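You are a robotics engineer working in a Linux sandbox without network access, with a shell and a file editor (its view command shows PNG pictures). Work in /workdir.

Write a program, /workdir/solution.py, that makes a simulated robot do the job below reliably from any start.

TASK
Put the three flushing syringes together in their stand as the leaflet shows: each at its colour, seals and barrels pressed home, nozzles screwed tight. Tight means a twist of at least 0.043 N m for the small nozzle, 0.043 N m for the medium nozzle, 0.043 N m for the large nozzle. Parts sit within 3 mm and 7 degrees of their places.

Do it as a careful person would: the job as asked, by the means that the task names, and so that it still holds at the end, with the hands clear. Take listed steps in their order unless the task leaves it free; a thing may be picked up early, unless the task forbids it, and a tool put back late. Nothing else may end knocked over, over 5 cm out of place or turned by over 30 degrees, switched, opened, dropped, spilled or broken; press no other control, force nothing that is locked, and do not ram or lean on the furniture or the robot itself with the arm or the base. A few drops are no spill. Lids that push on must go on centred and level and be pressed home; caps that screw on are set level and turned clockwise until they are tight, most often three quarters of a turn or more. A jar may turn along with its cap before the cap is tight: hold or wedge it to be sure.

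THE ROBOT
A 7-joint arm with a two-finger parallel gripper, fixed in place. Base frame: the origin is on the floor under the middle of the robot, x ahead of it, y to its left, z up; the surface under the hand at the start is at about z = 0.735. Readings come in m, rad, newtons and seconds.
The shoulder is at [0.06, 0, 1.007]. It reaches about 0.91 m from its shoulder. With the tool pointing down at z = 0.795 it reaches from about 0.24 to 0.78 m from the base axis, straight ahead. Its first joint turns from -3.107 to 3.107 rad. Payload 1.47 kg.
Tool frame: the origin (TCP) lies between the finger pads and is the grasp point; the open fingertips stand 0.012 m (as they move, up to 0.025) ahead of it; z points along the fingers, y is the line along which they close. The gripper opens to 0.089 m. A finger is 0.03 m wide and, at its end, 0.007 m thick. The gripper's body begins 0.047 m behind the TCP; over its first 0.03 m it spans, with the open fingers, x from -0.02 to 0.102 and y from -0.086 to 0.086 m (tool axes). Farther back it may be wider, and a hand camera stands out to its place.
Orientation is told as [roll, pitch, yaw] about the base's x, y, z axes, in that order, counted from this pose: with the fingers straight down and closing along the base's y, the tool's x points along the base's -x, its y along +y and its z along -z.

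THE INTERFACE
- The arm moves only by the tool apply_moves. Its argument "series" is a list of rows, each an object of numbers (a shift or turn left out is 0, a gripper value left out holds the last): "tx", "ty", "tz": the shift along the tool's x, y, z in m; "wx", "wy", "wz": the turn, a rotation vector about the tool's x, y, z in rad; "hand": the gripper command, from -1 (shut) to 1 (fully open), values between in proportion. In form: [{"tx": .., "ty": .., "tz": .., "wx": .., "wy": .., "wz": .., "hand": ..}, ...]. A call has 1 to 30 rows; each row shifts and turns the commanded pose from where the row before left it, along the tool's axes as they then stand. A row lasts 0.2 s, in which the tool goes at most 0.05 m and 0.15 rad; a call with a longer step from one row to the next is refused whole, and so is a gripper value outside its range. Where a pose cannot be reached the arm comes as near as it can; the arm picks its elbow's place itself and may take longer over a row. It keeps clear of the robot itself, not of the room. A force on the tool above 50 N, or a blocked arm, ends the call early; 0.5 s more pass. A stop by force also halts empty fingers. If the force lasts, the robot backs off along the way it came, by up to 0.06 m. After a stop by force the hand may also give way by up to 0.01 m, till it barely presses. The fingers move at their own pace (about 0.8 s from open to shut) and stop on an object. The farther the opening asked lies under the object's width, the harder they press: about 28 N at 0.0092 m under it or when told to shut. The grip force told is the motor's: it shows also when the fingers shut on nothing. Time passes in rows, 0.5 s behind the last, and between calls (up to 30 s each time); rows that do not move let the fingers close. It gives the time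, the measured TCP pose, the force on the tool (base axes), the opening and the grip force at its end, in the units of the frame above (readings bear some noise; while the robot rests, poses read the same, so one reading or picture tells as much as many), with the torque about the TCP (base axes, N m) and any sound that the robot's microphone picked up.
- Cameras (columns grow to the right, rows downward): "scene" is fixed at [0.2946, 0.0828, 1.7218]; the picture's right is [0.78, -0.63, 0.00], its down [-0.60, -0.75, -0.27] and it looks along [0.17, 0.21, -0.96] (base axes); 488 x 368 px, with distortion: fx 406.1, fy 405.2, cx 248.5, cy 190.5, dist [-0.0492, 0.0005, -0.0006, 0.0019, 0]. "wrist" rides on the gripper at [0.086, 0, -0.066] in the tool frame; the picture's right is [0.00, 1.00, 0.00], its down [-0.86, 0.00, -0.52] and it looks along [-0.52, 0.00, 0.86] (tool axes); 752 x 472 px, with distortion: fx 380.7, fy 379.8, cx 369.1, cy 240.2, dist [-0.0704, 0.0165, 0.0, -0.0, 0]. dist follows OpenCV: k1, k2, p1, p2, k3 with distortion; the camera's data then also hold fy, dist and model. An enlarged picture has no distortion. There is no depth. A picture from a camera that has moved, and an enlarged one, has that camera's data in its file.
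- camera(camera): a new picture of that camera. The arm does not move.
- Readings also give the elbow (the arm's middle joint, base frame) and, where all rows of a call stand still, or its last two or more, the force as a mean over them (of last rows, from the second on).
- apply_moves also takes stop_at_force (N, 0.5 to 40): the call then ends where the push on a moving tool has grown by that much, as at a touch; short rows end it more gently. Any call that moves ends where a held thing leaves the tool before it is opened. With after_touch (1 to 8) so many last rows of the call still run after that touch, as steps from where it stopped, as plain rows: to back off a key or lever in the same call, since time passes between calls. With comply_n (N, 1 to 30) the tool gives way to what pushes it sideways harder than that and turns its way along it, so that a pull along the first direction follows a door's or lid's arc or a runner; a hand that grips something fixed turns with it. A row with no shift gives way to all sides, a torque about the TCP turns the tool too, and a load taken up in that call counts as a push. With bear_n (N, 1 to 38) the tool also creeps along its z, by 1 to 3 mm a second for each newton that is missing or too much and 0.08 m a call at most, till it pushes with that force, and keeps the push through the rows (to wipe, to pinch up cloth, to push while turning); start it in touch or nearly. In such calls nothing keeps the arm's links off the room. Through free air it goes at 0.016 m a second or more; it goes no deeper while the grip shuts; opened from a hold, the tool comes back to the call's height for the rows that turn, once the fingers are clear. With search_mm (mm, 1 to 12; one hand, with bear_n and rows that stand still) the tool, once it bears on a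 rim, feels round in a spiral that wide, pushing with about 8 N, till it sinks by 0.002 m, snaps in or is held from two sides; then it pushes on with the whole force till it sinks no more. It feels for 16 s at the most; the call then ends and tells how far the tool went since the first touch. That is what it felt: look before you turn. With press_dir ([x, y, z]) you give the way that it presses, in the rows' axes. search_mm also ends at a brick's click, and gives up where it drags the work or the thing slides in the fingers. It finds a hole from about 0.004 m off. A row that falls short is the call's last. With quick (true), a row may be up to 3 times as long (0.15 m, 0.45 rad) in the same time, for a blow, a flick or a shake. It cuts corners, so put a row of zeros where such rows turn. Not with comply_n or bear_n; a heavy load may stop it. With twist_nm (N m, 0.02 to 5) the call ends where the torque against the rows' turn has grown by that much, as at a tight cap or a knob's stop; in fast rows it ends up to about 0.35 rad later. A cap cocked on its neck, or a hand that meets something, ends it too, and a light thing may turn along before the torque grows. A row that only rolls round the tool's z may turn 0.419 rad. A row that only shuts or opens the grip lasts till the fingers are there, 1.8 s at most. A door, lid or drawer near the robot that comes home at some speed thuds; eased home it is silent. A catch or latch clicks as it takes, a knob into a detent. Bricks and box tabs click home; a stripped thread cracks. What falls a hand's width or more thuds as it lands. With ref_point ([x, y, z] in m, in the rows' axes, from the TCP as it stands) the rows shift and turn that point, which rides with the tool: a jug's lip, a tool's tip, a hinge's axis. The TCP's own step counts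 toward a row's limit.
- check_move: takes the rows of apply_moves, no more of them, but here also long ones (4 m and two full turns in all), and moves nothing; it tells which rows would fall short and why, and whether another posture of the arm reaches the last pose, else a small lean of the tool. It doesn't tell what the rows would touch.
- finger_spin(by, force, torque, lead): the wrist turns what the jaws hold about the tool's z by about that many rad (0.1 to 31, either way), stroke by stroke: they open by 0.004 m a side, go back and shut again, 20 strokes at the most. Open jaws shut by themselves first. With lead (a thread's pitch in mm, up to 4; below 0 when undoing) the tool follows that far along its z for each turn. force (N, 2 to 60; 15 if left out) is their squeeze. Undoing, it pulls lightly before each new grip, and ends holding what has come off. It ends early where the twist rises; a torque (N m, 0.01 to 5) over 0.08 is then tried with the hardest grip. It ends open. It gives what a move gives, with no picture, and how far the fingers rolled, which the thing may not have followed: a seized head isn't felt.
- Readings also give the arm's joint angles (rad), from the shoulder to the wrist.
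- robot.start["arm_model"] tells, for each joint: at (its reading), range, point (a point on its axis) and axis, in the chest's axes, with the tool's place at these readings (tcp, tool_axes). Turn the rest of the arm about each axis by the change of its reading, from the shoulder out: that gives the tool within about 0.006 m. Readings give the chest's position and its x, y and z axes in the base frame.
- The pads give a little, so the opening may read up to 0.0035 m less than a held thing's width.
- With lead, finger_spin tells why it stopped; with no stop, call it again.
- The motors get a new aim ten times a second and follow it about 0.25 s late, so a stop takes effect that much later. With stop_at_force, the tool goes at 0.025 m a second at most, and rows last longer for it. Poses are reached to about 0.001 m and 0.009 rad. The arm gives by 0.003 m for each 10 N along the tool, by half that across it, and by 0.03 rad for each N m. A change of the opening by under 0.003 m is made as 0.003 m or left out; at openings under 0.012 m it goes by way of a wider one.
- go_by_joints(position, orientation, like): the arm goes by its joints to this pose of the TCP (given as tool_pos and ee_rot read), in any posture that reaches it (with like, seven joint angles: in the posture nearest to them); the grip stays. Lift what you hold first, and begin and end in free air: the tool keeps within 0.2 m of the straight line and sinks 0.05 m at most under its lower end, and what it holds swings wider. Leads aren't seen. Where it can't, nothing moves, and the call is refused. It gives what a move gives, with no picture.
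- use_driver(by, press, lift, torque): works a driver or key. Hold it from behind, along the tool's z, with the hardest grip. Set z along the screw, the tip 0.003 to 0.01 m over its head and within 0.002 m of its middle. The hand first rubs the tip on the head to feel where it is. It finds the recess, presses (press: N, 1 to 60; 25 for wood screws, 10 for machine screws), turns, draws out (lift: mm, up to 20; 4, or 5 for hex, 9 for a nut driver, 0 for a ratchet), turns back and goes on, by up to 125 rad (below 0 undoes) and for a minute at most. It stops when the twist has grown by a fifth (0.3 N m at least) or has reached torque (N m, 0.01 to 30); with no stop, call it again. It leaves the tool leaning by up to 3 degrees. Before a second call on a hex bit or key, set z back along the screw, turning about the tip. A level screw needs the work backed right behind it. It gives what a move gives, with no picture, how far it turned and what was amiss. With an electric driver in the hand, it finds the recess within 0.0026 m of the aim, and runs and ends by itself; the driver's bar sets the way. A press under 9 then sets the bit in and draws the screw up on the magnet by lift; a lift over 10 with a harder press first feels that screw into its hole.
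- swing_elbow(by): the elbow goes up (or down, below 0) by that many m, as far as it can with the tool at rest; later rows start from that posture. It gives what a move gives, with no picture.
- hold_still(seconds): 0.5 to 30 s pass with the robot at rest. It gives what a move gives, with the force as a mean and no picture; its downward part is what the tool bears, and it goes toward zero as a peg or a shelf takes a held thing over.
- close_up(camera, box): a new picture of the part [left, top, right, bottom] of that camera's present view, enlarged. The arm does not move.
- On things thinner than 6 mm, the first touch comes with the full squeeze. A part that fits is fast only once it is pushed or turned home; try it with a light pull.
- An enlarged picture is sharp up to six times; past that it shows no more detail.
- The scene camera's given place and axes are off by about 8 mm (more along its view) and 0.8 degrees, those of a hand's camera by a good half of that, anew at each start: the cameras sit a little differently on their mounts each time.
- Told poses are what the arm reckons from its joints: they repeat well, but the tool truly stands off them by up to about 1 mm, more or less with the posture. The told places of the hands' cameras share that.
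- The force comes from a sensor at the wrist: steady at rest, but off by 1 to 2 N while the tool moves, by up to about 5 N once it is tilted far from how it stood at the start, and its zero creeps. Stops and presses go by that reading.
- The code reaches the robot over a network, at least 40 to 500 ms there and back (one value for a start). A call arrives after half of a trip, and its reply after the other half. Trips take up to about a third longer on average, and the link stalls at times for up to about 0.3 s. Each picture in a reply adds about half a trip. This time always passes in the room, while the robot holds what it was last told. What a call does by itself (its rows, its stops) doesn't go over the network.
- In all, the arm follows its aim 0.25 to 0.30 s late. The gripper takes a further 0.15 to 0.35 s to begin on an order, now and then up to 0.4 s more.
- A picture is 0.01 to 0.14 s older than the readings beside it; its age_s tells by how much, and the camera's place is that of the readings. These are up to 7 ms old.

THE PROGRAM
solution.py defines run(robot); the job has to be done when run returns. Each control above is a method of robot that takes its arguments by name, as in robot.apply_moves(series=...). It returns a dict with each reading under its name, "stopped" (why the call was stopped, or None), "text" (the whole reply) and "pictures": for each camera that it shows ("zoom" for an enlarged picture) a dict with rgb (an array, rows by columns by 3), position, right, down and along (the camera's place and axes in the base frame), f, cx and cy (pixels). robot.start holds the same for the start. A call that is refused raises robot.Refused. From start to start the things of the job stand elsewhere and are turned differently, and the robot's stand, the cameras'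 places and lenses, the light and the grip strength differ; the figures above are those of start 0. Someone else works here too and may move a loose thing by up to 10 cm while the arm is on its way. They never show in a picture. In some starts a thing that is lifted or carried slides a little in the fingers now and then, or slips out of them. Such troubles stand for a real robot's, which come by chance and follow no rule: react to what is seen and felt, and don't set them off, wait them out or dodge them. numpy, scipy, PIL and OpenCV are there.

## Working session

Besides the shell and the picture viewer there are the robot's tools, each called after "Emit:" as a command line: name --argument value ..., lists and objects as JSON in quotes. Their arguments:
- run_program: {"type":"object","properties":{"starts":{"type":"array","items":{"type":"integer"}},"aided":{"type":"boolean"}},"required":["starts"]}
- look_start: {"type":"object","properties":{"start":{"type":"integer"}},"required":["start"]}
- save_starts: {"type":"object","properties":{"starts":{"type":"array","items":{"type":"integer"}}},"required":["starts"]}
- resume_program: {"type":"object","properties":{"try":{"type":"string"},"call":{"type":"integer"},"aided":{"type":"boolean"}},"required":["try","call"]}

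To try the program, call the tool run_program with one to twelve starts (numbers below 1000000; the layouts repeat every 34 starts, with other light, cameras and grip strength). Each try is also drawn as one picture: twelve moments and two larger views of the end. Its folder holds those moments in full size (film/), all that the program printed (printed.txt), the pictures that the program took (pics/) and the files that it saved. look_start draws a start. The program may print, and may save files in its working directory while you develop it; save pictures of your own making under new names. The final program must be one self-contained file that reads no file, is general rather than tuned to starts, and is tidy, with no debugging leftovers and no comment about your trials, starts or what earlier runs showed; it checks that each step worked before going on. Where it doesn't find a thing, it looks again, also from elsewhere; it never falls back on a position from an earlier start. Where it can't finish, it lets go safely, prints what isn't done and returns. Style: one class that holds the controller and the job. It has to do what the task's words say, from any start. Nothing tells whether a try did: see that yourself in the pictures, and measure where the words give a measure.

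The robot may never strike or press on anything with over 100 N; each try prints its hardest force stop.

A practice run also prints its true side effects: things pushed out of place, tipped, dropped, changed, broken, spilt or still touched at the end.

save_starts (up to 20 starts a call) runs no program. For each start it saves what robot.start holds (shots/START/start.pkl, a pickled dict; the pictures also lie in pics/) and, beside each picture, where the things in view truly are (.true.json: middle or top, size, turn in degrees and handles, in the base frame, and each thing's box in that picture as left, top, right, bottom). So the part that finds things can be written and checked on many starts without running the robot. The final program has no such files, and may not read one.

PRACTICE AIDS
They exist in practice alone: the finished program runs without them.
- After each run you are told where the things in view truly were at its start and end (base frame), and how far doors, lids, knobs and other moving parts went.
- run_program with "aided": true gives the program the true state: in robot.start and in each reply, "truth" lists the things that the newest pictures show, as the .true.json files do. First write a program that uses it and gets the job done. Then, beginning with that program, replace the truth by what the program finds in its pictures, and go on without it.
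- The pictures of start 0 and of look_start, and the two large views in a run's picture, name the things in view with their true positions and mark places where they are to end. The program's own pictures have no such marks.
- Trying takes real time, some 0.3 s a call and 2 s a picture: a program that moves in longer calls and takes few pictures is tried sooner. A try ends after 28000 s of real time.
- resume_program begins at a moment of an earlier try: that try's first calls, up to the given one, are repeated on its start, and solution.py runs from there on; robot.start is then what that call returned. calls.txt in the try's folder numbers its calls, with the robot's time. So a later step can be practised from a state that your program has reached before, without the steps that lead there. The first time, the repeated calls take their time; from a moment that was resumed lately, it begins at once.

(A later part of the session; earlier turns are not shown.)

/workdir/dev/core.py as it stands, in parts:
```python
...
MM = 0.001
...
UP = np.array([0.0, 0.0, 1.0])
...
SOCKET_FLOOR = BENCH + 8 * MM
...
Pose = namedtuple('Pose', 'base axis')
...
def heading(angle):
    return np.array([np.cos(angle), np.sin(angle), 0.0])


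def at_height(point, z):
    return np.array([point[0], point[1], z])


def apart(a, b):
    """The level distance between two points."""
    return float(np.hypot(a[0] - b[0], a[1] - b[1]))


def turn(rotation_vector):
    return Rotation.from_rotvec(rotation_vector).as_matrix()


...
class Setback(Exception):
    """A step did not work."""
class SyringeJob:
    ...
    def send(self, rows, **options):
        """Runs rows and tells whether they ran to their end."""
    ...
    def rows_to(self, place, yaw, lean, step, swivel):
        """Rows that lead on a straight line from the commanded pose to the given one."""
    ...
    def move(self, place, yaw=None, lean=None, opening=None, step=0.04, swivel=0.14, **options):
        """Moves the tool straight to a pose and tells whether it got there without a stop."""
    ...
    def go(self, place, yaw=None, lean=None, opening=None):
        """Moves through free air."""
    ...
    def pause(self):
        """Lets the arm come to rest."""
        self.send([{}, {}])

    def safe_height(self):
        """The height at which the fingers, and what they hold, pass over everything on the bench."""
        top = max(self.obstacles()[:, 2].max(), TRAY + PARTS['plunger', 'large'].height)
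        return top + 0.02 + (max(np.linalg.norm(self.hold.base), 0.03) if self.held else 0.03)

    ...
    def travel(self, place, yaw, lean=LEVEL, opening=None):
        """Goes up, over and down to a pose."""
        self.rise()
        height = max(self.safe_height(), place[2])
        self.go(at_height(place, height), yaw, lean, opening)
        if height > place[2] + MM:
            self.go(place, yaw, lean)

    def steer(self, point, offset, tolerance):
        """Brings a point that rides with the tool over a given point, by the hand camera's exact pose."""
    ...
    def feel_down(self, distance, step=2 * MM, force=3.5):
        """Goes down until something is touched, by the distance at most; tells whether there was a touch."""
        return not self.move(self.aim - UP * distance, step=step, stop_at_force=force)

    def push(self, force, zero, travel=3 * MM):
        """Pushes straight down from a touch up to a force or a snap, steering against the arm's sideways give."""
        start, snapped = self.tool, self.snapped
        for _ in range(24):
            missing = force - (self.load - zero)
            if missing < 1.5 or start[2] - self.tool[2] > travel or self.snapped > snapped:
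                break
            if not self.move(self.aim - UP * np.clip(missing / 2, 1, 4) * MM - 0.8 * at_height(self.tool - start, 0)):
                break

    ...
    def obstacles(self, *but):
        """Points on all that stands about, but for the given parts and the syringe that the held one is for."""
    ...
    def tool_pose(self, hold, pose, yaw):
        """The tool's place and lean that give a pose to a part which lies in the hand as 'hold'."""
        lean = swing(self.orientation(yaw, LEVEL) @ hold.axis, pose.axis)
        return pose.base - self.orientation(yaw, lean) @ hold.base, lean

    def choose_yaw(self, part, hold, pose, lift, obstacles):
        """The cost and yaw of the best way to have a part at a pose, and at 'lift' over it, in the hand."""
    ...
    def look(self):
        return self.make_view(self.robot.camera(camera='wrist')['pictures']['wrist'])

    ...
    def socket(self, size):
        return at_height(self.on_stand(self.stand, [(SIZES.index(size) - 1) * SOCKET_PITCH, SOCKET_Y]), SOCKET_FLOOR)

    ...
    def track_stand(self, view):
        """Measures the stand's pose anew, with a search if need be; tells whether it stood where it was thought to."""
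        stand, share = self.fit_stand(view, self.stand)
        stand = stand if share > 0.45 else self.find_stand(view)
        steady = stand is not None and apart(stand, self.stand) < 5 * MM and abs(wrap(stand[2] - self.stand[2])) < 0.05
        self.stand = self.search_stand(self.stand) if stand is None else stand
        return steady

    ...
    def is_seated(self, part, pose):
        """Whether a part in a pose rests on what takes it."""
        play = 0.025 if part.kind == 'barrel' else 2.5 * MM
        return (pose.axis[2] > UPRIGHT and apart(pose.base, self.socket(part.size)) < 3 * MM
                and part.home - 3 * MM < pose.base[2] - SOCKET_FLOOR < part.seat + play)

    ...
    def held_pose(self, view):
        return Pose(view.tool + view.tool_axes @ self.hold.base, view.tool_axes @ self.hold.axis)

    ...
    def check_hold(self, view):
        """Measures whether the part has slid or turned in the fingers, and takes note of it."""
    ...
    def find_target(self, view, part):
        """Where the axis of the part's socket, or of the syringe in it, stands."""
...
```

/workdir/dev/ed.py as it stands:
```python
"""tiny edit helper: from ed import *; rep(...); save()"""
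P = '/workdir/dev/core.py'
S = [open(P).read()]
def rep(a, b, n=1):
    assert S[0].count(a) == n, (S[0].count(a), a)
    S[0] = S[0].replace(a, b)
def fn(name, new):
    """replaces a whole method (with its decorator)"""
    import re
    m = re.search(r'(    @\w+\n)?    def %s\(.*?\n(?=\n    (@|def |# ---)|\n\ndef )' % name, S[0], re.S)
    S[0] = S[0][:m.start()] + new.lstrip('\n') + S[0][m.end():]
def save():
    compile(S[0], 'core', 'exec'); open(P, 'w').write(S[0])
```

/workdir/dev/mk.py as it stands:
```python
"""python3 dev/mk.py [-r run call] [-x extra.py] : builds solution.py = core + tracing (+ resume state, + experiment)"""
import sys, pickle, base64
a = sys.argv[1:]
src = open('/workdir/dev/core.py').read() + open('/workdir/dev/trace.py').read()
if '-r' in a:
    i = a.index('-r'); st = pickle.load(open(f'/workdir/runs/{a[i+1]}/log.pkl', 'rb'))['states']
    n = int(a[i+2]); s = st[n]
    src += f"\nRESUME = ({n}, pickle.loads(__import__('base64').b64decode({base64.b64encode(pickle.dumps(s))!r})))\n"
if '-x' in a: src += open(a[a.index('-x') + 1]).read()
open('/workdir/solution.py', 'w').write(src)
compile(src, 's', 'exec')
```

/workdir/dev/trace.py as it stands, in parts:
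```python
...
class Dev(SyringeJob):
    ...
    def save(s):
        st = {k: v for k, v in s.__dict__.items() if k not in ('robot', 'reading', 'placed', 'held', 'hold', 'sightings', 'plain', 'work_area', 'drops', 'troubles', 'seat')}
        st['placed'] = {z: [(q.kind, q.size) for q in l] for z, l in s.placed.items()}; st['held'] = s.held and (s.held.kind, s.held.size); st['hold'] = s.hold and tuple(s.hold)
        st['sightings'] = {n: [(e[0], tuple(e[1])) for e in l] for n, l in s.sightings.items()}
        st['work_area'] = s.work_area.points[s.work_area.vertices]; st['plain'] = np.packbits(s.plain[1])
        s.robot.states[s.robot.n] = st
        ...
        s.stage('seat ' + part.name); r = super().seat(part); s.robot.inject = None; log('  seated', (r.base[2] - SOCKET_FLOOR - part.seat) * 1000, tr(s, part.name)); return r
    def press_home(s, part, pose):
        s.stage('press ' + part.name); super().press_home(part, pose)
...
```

Emit:
run_program --starts '[71,80,81]' --aided true

```text
start 71: the program ran to its end; ended at 350 s after 243 calls; force stops 0; side effects: syr seal is still touched; picture: runs/032_start71/film.png
truly, at the start (base frame, m): syringe stand middle [0.436, 0.372, 0.745], turned -104.0 degrees; small plunger middle [0.232, 0.544, 0.789], turned -52.0 degrees; medium plunger middle [0.173, 0.498, 0.795], turned -52.0 degrees; large plunger middle [0.291, 0.59, 0.801], turned -52.0 degrees; small seal middle [0.341, 0.527, 0.745], turned -52.0 degrees; small barrel middle [0.597, 0.095, 0.788], turned -38.0 degrees; small nozzle middle [0.581, 0.203, 0.758], turned -38.0 degrees; medium seal middle [0.282, 0.481, 0.745], turned -52.0 degrees; medium barrel middle [0.689, 0.214, 0.793], turned -38.0 degrees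; medium nozzle middle [0.535, 0.143, 0.758], turned -38.0 degrees; large seal middle [0.222, 0.435, 0.745], turned -52.0 degrees; large barrel middle [0.643, 0.155, 0.8], turned -38.0 degrees; large nozzle middle [0.627, 0.262, 0.758], turned -38.0 degrees; barrel tray middle [0.613, 0.178, 0.739], turned -38.0 degrees; plunger tray middle [0.257, 0.513, 0.739], turned -52.0 degrees
truly, at the end (base frame, m): syringe stand middle [0.436, 0.372, 0.745], turned -104.0 degrees; small plunger middle [0.232, 0.544, 0.789], turned -52.0 degrees; medium plunger middle [0.173, 0.498, 0.795], turned -52.0 degrees; large plunger middle [0.424, 0.288, 0.805], turned -90.0 degrees; small seal middle [0.341, 0.527, 0.745], turned -52.0 degrees; small barrel middle [0.597, 0.095, 0.788], turned -38.0 degrees; small nozzle middle [0.581, 0.203, 0.758], turned -38.0 degrees; medium seal middle [0.282, 0.481, 0.745], turned -52.0 degrees; medium barrel middle [0.689, 0.214, 0.793], turned -38.0 degrees; medium nozzle middle [0.535, 0.143, 0.758], turned -38.0 degrees; large seal middle [0.42, 0.286, 0.897], turned -142.0 degrees; large barrel middle [0.643, 0.155, 0.8], turned -38.0 degrees; large nozzle middle [0.627, 0.262, 0.758], turned -38.0 degrees; barrel tray middle [0.613, 0.178, 0.739], turned -38.0 degrees; plunger tray middle [0.257, 0.513, 0.739], turned -52.0 degrees; leaflet middle [0.559, 0.68, 0.868], turned -54.0 degrees

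start 80: the program ran to its end; ended at 159 s after 114 calls; force stops 0; side effects: syr seal is still touched; picture: runs/032_start80/film.png
truly, at the start (base frame, m): syringe stand middle [0.502, 0.292, 0.745], turned 164.0 degrees; small plunger middle [0.282, 0.562, 0.789], turned -22.0 degrees; medium plunger middle [0.254, 0.493, 0.795], turned -22.0 degrees; large plunger middle [0.311, 0.631, 0.801], turned -22.0 degrees; small seal middle [0.385, 0.601, 0.745], turned -22.0 degrees; small barrel middle [0.696, 0.064, 0.788], turned -45.0 degrees; small nozzle middle [0.694, 0.172, 0.758], turned -45.0 degrees; medium seal middle [0.356, 0.532, 0.745], turned -22.0 degrees; medium barrel middle [0.802, 0.17, 0.793], turned -45.0 degrees; medium nozzle middle [0.641, 0.119, 0.758], turned -45.0 degrees; large seal middle [0.328, 0.462, 0.745], turned -22.0 degrees; large barrel middle [0.749, 0.117, 0.8], turned -45.0 degrees; large nozzle middle [0.746, 0.225, 0.758], turned -45.0 degrees; plunger tray middle [0.319, 0.547, 0.739], turned -22.0 degrees
truly, at the end (base frame, m): syringe stand middle [0.502, 0.292, 0.745], turned 164.0 degrees; small plunger middle [0.282, 0.562, 0.789], turned -22.0 degrees; medium plunger middle [0.254, 0.493, 0.795], turned -22.0 degrees; large plunger middle [0.417, 0.306, 0.834], turned -48.0 degrees; small seal middle [0.385, 0.601, 0.745], turned -22.0 degrees; small barrel middle [0.696, 0.064, 0.788], turned -45.0 degrees; small nozzle middle [0.694, 0.172, 0.758], turned -45.0 degrees; medium seal middle [0.356, 0.532, 0.745], turned -22.0 degrees; medium barrel middle [0.802, 0.17, 0.793], turned -45.0 degrees; medium nozzle middle [0.641, 0.119, 0.758], turned -45.0 degrees; large seal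 middle [0.416, 0.306, 0.897], turned -137.0 degrees; large barrel middle [0.749, 0.117, 0.8], turned -45.0 degrees; large nozzle middle [0.746, 0.225, 0.758], turned -45.0 degrees; plunger tray middle [0.319, 0.547, 0.739], turned -22.0 degrees; barrel tray middle [0.722, 0.144, 0.739], turned -45.0 degrees; leaflet middle [0.801, 0.439, 0.868], turned -43.0 degrees

start 81: the program ran to its end; ended at 323 s after 257 calls; force stops 0; side effects: syr seal is still touched; picture: runs/032_start81/film.png
truly, at the start (base frame, m): syringe stand middle [0.413, 0.287, 0.745], turned 34.0 degrees; small plunger middle [0.241, 0.463, 0.789], turned -44.0 degrees; medium plunger middle [0.189, 0.409, 0.795], turned -44.0 degrees; large plunger middle [0.293, 0.517, 0.801], turned -44.0 degrees; small seal middle [0.35, 0.461, 0.745], turned -44.0 degrees; small barrel middle [0.544, 0.091, 0.788], turned -55.0 degrees; small nozzle middle [0.56, 0.198, 0.758], turned -55.0 degrees; medium seal middle [0.298, 0.408, 0.745], turned -44.0 degrees; medium barrel middle [0.667, 0.177, 0.793], turned -55.0 degrees; medium nozzle middle [0.499, 0.155, 0.758], turned -55.0 degrees; large seal middle [0.246, 0.354, 0.745], turned -44.0 degrees; large barrel middle [0.605, 0.134, 0.8], turned -55.0 degrees; large nozzle middle [0.622, 0.241, 0.758], turned -55.0 degrees; plunger tray middle [0.27, 0.435, 0.739], turned -44.0 degrees; leaflet middle [0.597, 0.605, 0.868], turned -64.0 degrees; barrel tray middle [0.583, 0.165, 0.739], turned -55.0 degrees
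truly, at the end (base frame, m): syringe stand middle [0.413, 0.287, 0.745], turned 34.0 degrees; small plunger middle [0.241, 0.463, 0.789], turned -44.0 degrees; medium plunger middle [0.189, 0.409, 0.795], turned -44.0 degrees; large plunger middle [0.48, 0.341, 0.805], turned -68.0 degrees; small seal middle [0.35, 0.461, 0.745], turned -44.0 degrees; small barrel middle [0.544, 0.091, 0.788], turned -55.0 degrees; small nozzle middle [0.56, 0.198, 0.758], turned -55.0 degrees; medium seal middle [0.298, 0.408, 0.745], turned -44.0 degrees; medium barrel middle [0.667, 0.177, 0.793], turned -55.0 degrees; medium nozzle middle [0.499, 0.155, 0.758], turned -55.0 degrees; large seal middle [0.479, 0.34, 0.897], turned -140.0 degrees; large barrel middle [0.605, 0.134, 0.8], turned -55.0 degrees; large nozzle middle [0.622, 0.241, 0.758], turned -55.0 degrees; barrel tray middle [0.583, 0.165, 0.739], turned -55.0 degrees; plunger tray middle [0.27, 0.435, 0.739], turned -44.0 degrees; leaflet middle [0.597, 0.605, 0.868], turned -64.0 degrees
```

```bash
cd /workdir; for r in 71 80 81; do echo "-- $r"; grep -E 'TRIAL|Error' runs/032_start$r/trace.txt | sed 's/array//g; s/[()]//g; s/\.,/,/g; s/  */ /g' | cut -c1-170; done; grep -A1 search_mm runs/032_start71/trace.txt | cut -c1-500 | head -8
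```

```text
-- 71
TRIAL search off [-2.08 -0.92] true [-3. -1.] dz 5.0 5.1 4.8 plunger [423, 288, 805.], 0 seal z 874.0 t 20 False
TRIAL wiggle off [-0.01 2.16] true [-1. 2.] dz 5.0 5.0 5.0 plunger [423, 288, 805.], 0 seal z 874.0 t 8 False
TRIAL force off [0.12 2.48] true [-2. 3.] dz 5.0 5.0 5.0 plunger [423, 288, 805.], 0 seal z 874.0 t 4 False
TRIAL search off [ 1.07 -1.28] true [ 0. -1.] dz 0.8 None plunger [423, 288, 805.], 0 seal z 870.0 t 0 False
TRIAL wiggle off [-2.22 -0.83] true [-3. 0.] dz 4.8 4.6 4.9 plunger [423, 288, 805.], 0 seal z 874.0 t 8 False
TRIAL force off [-0.91 -1.05] true [-2. -1.] dz 4.9 4.4 4.1 plunger [423, 288, 805.], 0 seal z 873.0 t 4 False
TRIAL search off [-0.82 1.27] true [-2. 2.] dz 5.0 4.9 4.9 plunger [423, 287, 806.], 0 seal z 874.0 t 20 False
TRIAL wiggle off [-0. -1.21] true [-1. -1.] dz 3.5 1.2 0.4 plunger [423, 288, 805.], 0 seal z 870.0 t 8 False
TRIAL force off [-1.66 1.46] true [-3. 1.] dz 4.6 5.0 5.1 plunger [423, 288, 805.], 0 seal z 874.0 t 4 False
TRIAL search off [-0.36 -1.99] true [-2. -2.] dz 4.9 4.7 5.0 plunger [424, 287, 806.], 1 seal z 874.0 t 20 False
TRIAL wiggle off [ 0.58 -0.86] true [0. 0.] dz 2.6 0.7 0.4 plunger [423, 288, 805.], 0 seal z 870.0 t 8 False
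TRIAL force off [ 1.06 -0.66] true [ 0. -1.] dz 2.5 None plunger [423, 288, 806.], 0 seal z 872.0 t 0 False
TRIAL search off [-0.66 -1.62] true [-3. -1.] dz 4.6 4.7 4.7 plunger [424, 288, 805.], 0 seal z 874.0 t 20 False
TRIAL wiggle off [0.61 1.91] true [-1. 2.] dz 4.9 2.8 1.6 plunger [424, 289, 806.], 1 seal z 871.0 t 8 False
TRIAL force off [-1.22 -1.91] true [-4. -2.] dz 4.0 3.8 3.9 plunger [424, 288, 805.], 0 seal z 874.0 t 4 False
-- 80
TRIAL search off [-1.71 0.08] true [0. 1.] dz -0.0 None plunger [417, 307, 805.], 0 seal z 870.0 t 0 False
TRIAL wiggle off [-2.39 -0.45] true [-2. 1.] dz 4.6 4.4 4.6 plunger [418, 307, 805.], 0 seal z 874.0 t 8 False
TRIAL force off [-0.29 -2.15] true [ 1. -1.] dz 3.8 -0.0 0.0 plunger [418, 307, 806.], 1 seal z 870.0 t 4 False
TRIAL search off [-0.52 0.91] true [0. 2.] dz 3.8 -0.1 -0.9 plunger [417, 307, 806.], 0 seal z 869.0 t 20 True
-- 81
TRIAL search off [ 1.37 -0.73] true [1. 0.] dz 3.1 0.2 0.7 plunger [480, 340, 806.], 1 seal z 870.0 t 19 False
TRIAL wiggle off [-0.54 1.13] true [-1. 1.] dz 3.5 1.4 0.4 plunger [480, 341, 806.], 1 seal z 870.0 t 7 False
TRIAL force off [-0.32 2.14] true [-1. 2.] dz 4.9 5.0 5.1 plunger [480, 341, 805.], 0 seal z 874.0 t 3 False
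TRIAL search off [2.42 0.13] true [1. 0.] dz 3.6 0.1 0.4 plunger [481, 341, 805.], 0 seal z 870.0 t 19 False
TRIAL wiggle off [0.23 1.1 ] true [0. 1.] dz 2.8 1.0 0.5 plunger [480, 341, 806.], 0 seal z 870.0 t 7 False
TRIAL force off [-1.12 -0.55] true [-3. -1.] dz 5.0 4.7 3.5 plunger [479, 341, 806.], 1 seal z 873.0 t 3 False
TRIAL search off [1.68 1.54] true [0. 1.] dz 3.2 -0.2 0.3 plunger [479, 340, 806.], 1 seal z 870.0 t 19 False
TRIAL wiggle off [2.25 0.19] true [2. 0.] dz 3.5 1.2 0.1 plunger [481, 341, 806.], 1 seal z 870.0 t 7 False
TRIAL force off [-1.07 1.57] true [-1. 1.] dz 4.8 4.8 2.6 plunger [480, 341, 806.], 1 seal z 872.0 t 3 False
TRIAL search off [-0.55 1.71] true [-1. 2.] dz 4.7 4.7 4.2 plunger [480, 341, 805.], 0 seal z 874.0 t 19 False
TRIAL wiggle off [-0.95 0.91] true [-1. 1.] dz 3.4 1.2 0.0 plunger [479, 342, 806.], 1 seal z 870.0 t 7 False
TRIAL force off [-0.39 -1.35] true [-1. -1.] dz 4.9 4.3 3.6 plunger [480, 341, 806.], 1 seal z 873.0 t 3 False
TRIAL search off [-0.83 2.05] true [-2. 2.] dz 4.7 4.9 4.7 plunger [480, 342, 805.], 0 seal z 874.0 t 19 False
TRIAL wiggle off [ 1.34 -0.91] true [1. 0.] dz 2.7 0.6 0.3 plunger [480, 341, 806.], 1 seal z 870.0 t 7 False
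TRIAL force off [-1.07 -0.73] true [-1. -1.] dz 3.0 -0.2 0.2 plunger [480, 341, 806.], 0 seal z 870.0 t 3 False
      #84 t135 {'bear_n': 8, 'search_mm': 3} 3 [420.1 289.6 895.6] [0.0, -0.009, 0.145] F [0.4, -1.1, 9.3] Tz 0.0 gap 0.0281  
] | ft_torque: [-0.07, -0.07, 0.0] | finger_gap: 0.0281 | grasp_force: 28.0 | joint angles: [0.454, 0.059, 0.229, 2.194, -0.023, 0.883, -2.592] | elbow: [0.1159, 0.0411, 1.296] | joints allow a turn about the tool's z of: [5.585, -0.349] | the tool went since the first touch: [-0.0016, 0.0013, 0.0] | chest position: [-0.0001, 0.0, 1.0071] | chest axes: [[1.0, 0.0, 0.0001], [0.0, 1.0, 0.0001], [-0.0001, -0.0001, 1.0]]
--
      #146 t217 {'bear_n': 8, 'search_mm': 3} 3 [420.5 288.2 895.4] [0.001, 0.0, 0.154] F [0.7, 0.4, 7.3] Tz 0.01 gap 0.0281  
 ft_torque: [-0.01, 0.04, 0.01] | finger_gap: 0.0281 | grasp_force: 28.0 | joint angles: [0.424, 0.063, 0.253, 2.187, -0.019, 0.895, -2.606] | elbow: [0.1169, 0.04, 1.2961] | joints allow a turn about the tool's z of: [5.585, -0.349] | the tool went since the first touch: [-0.0016, -0.0021, 0.0002] | chest position: [-0.0001, 0.0, 1.0071] | chest axes: [[1.0, 0.0, 0.0001], [0.0, 1.0, 0.0001], [-0.0001, -0.0001, 1.0]]
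--
      #179 t267 {'bear_n': 8, 'search_mm': 3} 3 [421.1 289.  895.3] [-0.002, -0.002, 0.152] F [0.5, -0.9, 9.3] Tz 0.0 gap 0.0281  
 | ft_torque: [0.08, -0.02, 0.0] | finger_gap: 0.0281 | grasp_force: 28.1 | joint angles: [0.405, 0.066, 0.274, 2.183, -0.024, 0.894, -2.599] | elbow: [0.119, 0.041, 1.2959] | joints allow a turn about the tool's z of: [5.585, -0.349] | the tool went since the first touch: [-0.0023, 0.0018, 0.0001] | chest position: [-0.0001, 0.0, 1.0071] | chest axes: [[1.0, 0.0, 0.0001], [0.0, 1.0, 0.0001], [-0.0001, -0.0001, 1.0]]
```

```bash
cd /workdir/dev && cp core.py core_v3.py && python3 - <<'E'
from ed import *
rep("""    def push(self, force, zero, travel=3 * MM):
""", """    def wiggle(self):
        \"\"\"Circles with a light push from a touch, so that a part which is stuck on a chamfer slips in.\"\"\"
        rest, rows = self.aim, []
        for i, radius in enumerate([*np.linspace(0.6, 2.4, 20), 0]):
            place = rest + (radius * heading(i * np.pi / 4) - UP * min(0.8 * (i + 1), 2.2)) * MM
            rows += self.rows_to(place, self.yaw, self.lean, step=0.04, swivel=0.14)
            self.aim = place
        self.send(rows)

    def push(self, force, zero, travel=3 * MM):
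""")
fn('seat', '''
    def resting_pose(self, view, part):
        """The pose of the held part on its syringe's axis; it can't be lower than its seat."""
        return Pose(at_height(self.socket(part.size), max(self.held_pose(view).base[2], SOCKET_FLOOR + part.seat)), UP)

    def lower(self, part):
        """Lowers the held part from just over what takes it; gives the pose in which it is stopped, or None."""
        bottom, pose = self.aim[2] - (part.mouth - part.seat + 9 * MM), None
        for attempt in range(1 if part.kind == 'plunger' else 2):
            if attempt:
                self.wiggle()
            touched = self.feel_down(min(0.016, self.aim[2] - bottom), force=7 if part.kind == 'barrel' else 3.5)
            if not (touched or self.feel_down(self.aim[2] - bottom, 4 * MM, 4.5)):
                return None
            view = self.look()
            if not self.is_seated(part, self.resting_pose(view, part)):
                self.check_hold(view)
            pose = self.resting_pose(view, part)
            if self.snapped or self.is_seated(part, pose):
                break
        return pose

    def seat(self, part):
        """Carries the held part to its syringe and lowers it until it rests there; gives its pose then."""
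        for nudge in ((0, 0), (0, 0), (-2, 0), (2, 0), (0, 2), (0, -2), (-4, 0), (4, 0)):
            floor = self.socket(part.size)
            _, yaw = self.choose_yaw(part, self.hold, Pose(floor + UP * part.seat, UP),
                                     part.mouth - part.seat + 0.02, self.obstacles(part))
            if yaw is None:
                raise Setback(f'the socket for the {part.name} is out of reach')
            above, lean = self.tool_pose(self.hold, Pose(floor + UP * (part.mouth + 0.02), UP), yaw)
            if apart(above, self.aim) > 0.01:
                self.travel(at_height(above, max(above[2], self.safe_height())), yaw, lean)
                if not self.track_stand(self.look()):
                    continue
            self.go(above, yaw, lean)
            self.pause()
            view = self.look()
            if not self.track_stand(view):
                continue
            self.check_hold(view)
            target = self.find_target(view, part) + turn(UP * yaw) @ [*nudge, 0] * MM
            place, lean = self.tool_pose(self.hold, Pose(target + UP * (part.mouth + 3 * MM), UP), yaw)
            self.go(place, yaw, lean)
            self.steer(target, self.hold.base, 0.5 * MM)
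            pose = self.lower(part)
            if pose is not None and (self.snapped or self.is_seated(part, pose)):
                return pose
            self.move(at_height(self.aim, above[2]), step=0.02)
            if pose is None and any(nudge):
                break
        raise Setback(f'the {part.name} does not go into its place')
''')
save()
E
sed -i 's/    def press_home(s, part, pose):/    def wiggle(s):\n        log("  WIGGLE"); super().wiggle()\n    def press_home(s, part, pose):/' trace.py; cd ..; python3 dev/t_seat.py barrel 031 026 | cut -c1-170; python3 dev/t_seat.py nozzle 031 026 | cut -c1-170;  python3 dev/t_seat.py plunger 031 026 | cut -c1-170
```

```text
026_start39 large 0 NO before belief [-0.3 -0.3] true [0.1 0.2] after belief [0.9 0.3] true [1.  0.2] dz 104.3
026_start39 large 1 ok before belief [0.2 0.4] true [0.1 1.2] after belief [0.2 0.2] true [0. 0.] dz -2.3
031_start75 large 0 NO before belief [1.7 0.7] true [1.3 1.6] after belief [2.2 0.3] true [2.1 1.1] dz 106.4
031_start75 large 1 ok before belief [1.5 0.5] true [0.9 0.6] after belief [1.5 0.2] true [0.3 0. ] dz 0.8
small True 24 mean [ 0.6  0.1  0.5 -0.3  1.   0.5  0.3  0.1  6.1] sd [1.8 0.4 1.8 0.7 0.8 0.5 0.6 0.3 1.1]
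medium True 24 mean [11.1 -0.  11.  -0.2  2.7  0.   2.2  0.   0.1] sd [12.   0.4 11.7  0.6  2.5  0.4  2.4  0.4  0.6]
large True 22 mean [ 0.   0.  -0.2 -0.1 -0.   0.1 -0.   0.1  0.2] sd [0.7 0.5 0.9 0.8 0.8 0.5 0.4 0.4 0.5]
large False 2 mean [  0.7   0.2   0.7   0.9   1.5   0.3   1.6   0.6 105.4] sd [1.  0.5 0.6 0.7 0.6 0.  0.5 0.5 1. ]
031_start79 large 0 NO before belief [0.5 0.3] true [-0.1  1.3] after belief [0.2 0.9] true [0.7 0.7] dz 2.6
031_start79 large 1 ok before belief [1.1 0. ] true [-0.3  0.4] after belief [ 1.1 -0.6] true [ 0.6 -0.2] dz 1.0
small True 24 mean [ 0.1  0.  -0.2 -0.4  0.4  0.2  0.2 -0.2 -0.1] sd [0.6 0.5 0.7 0.9 0.6 0.3 0.5 0.5 0.7]
medium True 24 mean [ 0.3  0.1 -0.1  0.   0.3  0.3  0.2  0.1  0.1] sd [0.5 0.4 0.8 0.6 0.6 0.3 0.4 0.5 0.6]
large True 23 mean [ 2.4 -0.   1.4 -0.4  2.6  0.   1.8  0.1  0.4] sd [4.8 0.5 3.5 0.6 4.6 0.4 3.3 0.3 0.4]
large False 1 mean [ 0.5  0.3 -0.1  1.3  0.2  0.9  0.7  0.7  2.6] sd [0. 0. 0. 0. 0. 0. 0. 0. 0.]
small True 24 mean [ 0.  -0.1  0.   0.   0.5  0.3  0.   0.  -0.1] sd [0.4 0.3 0.  0.  0.4 0.3 0.  0.  0.6]
medium True 24 mean [-0.1  0.   0.   0.   0.3  0.1  0.   0.   0. ] sd [0.3 0.2 0.  0.  0.3 0.3 0.  0.  0.5]
large True 24 mean [0.1 0.1 0.  0.  0.2 0.2 0.  0.  0.1] sd [0.7 0.3 0.  0.  0.2 0.3 0.  0.  0.4]
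```

```bash
cd /workdir; python3 dev/mk.py
```

```text
(no output)
```

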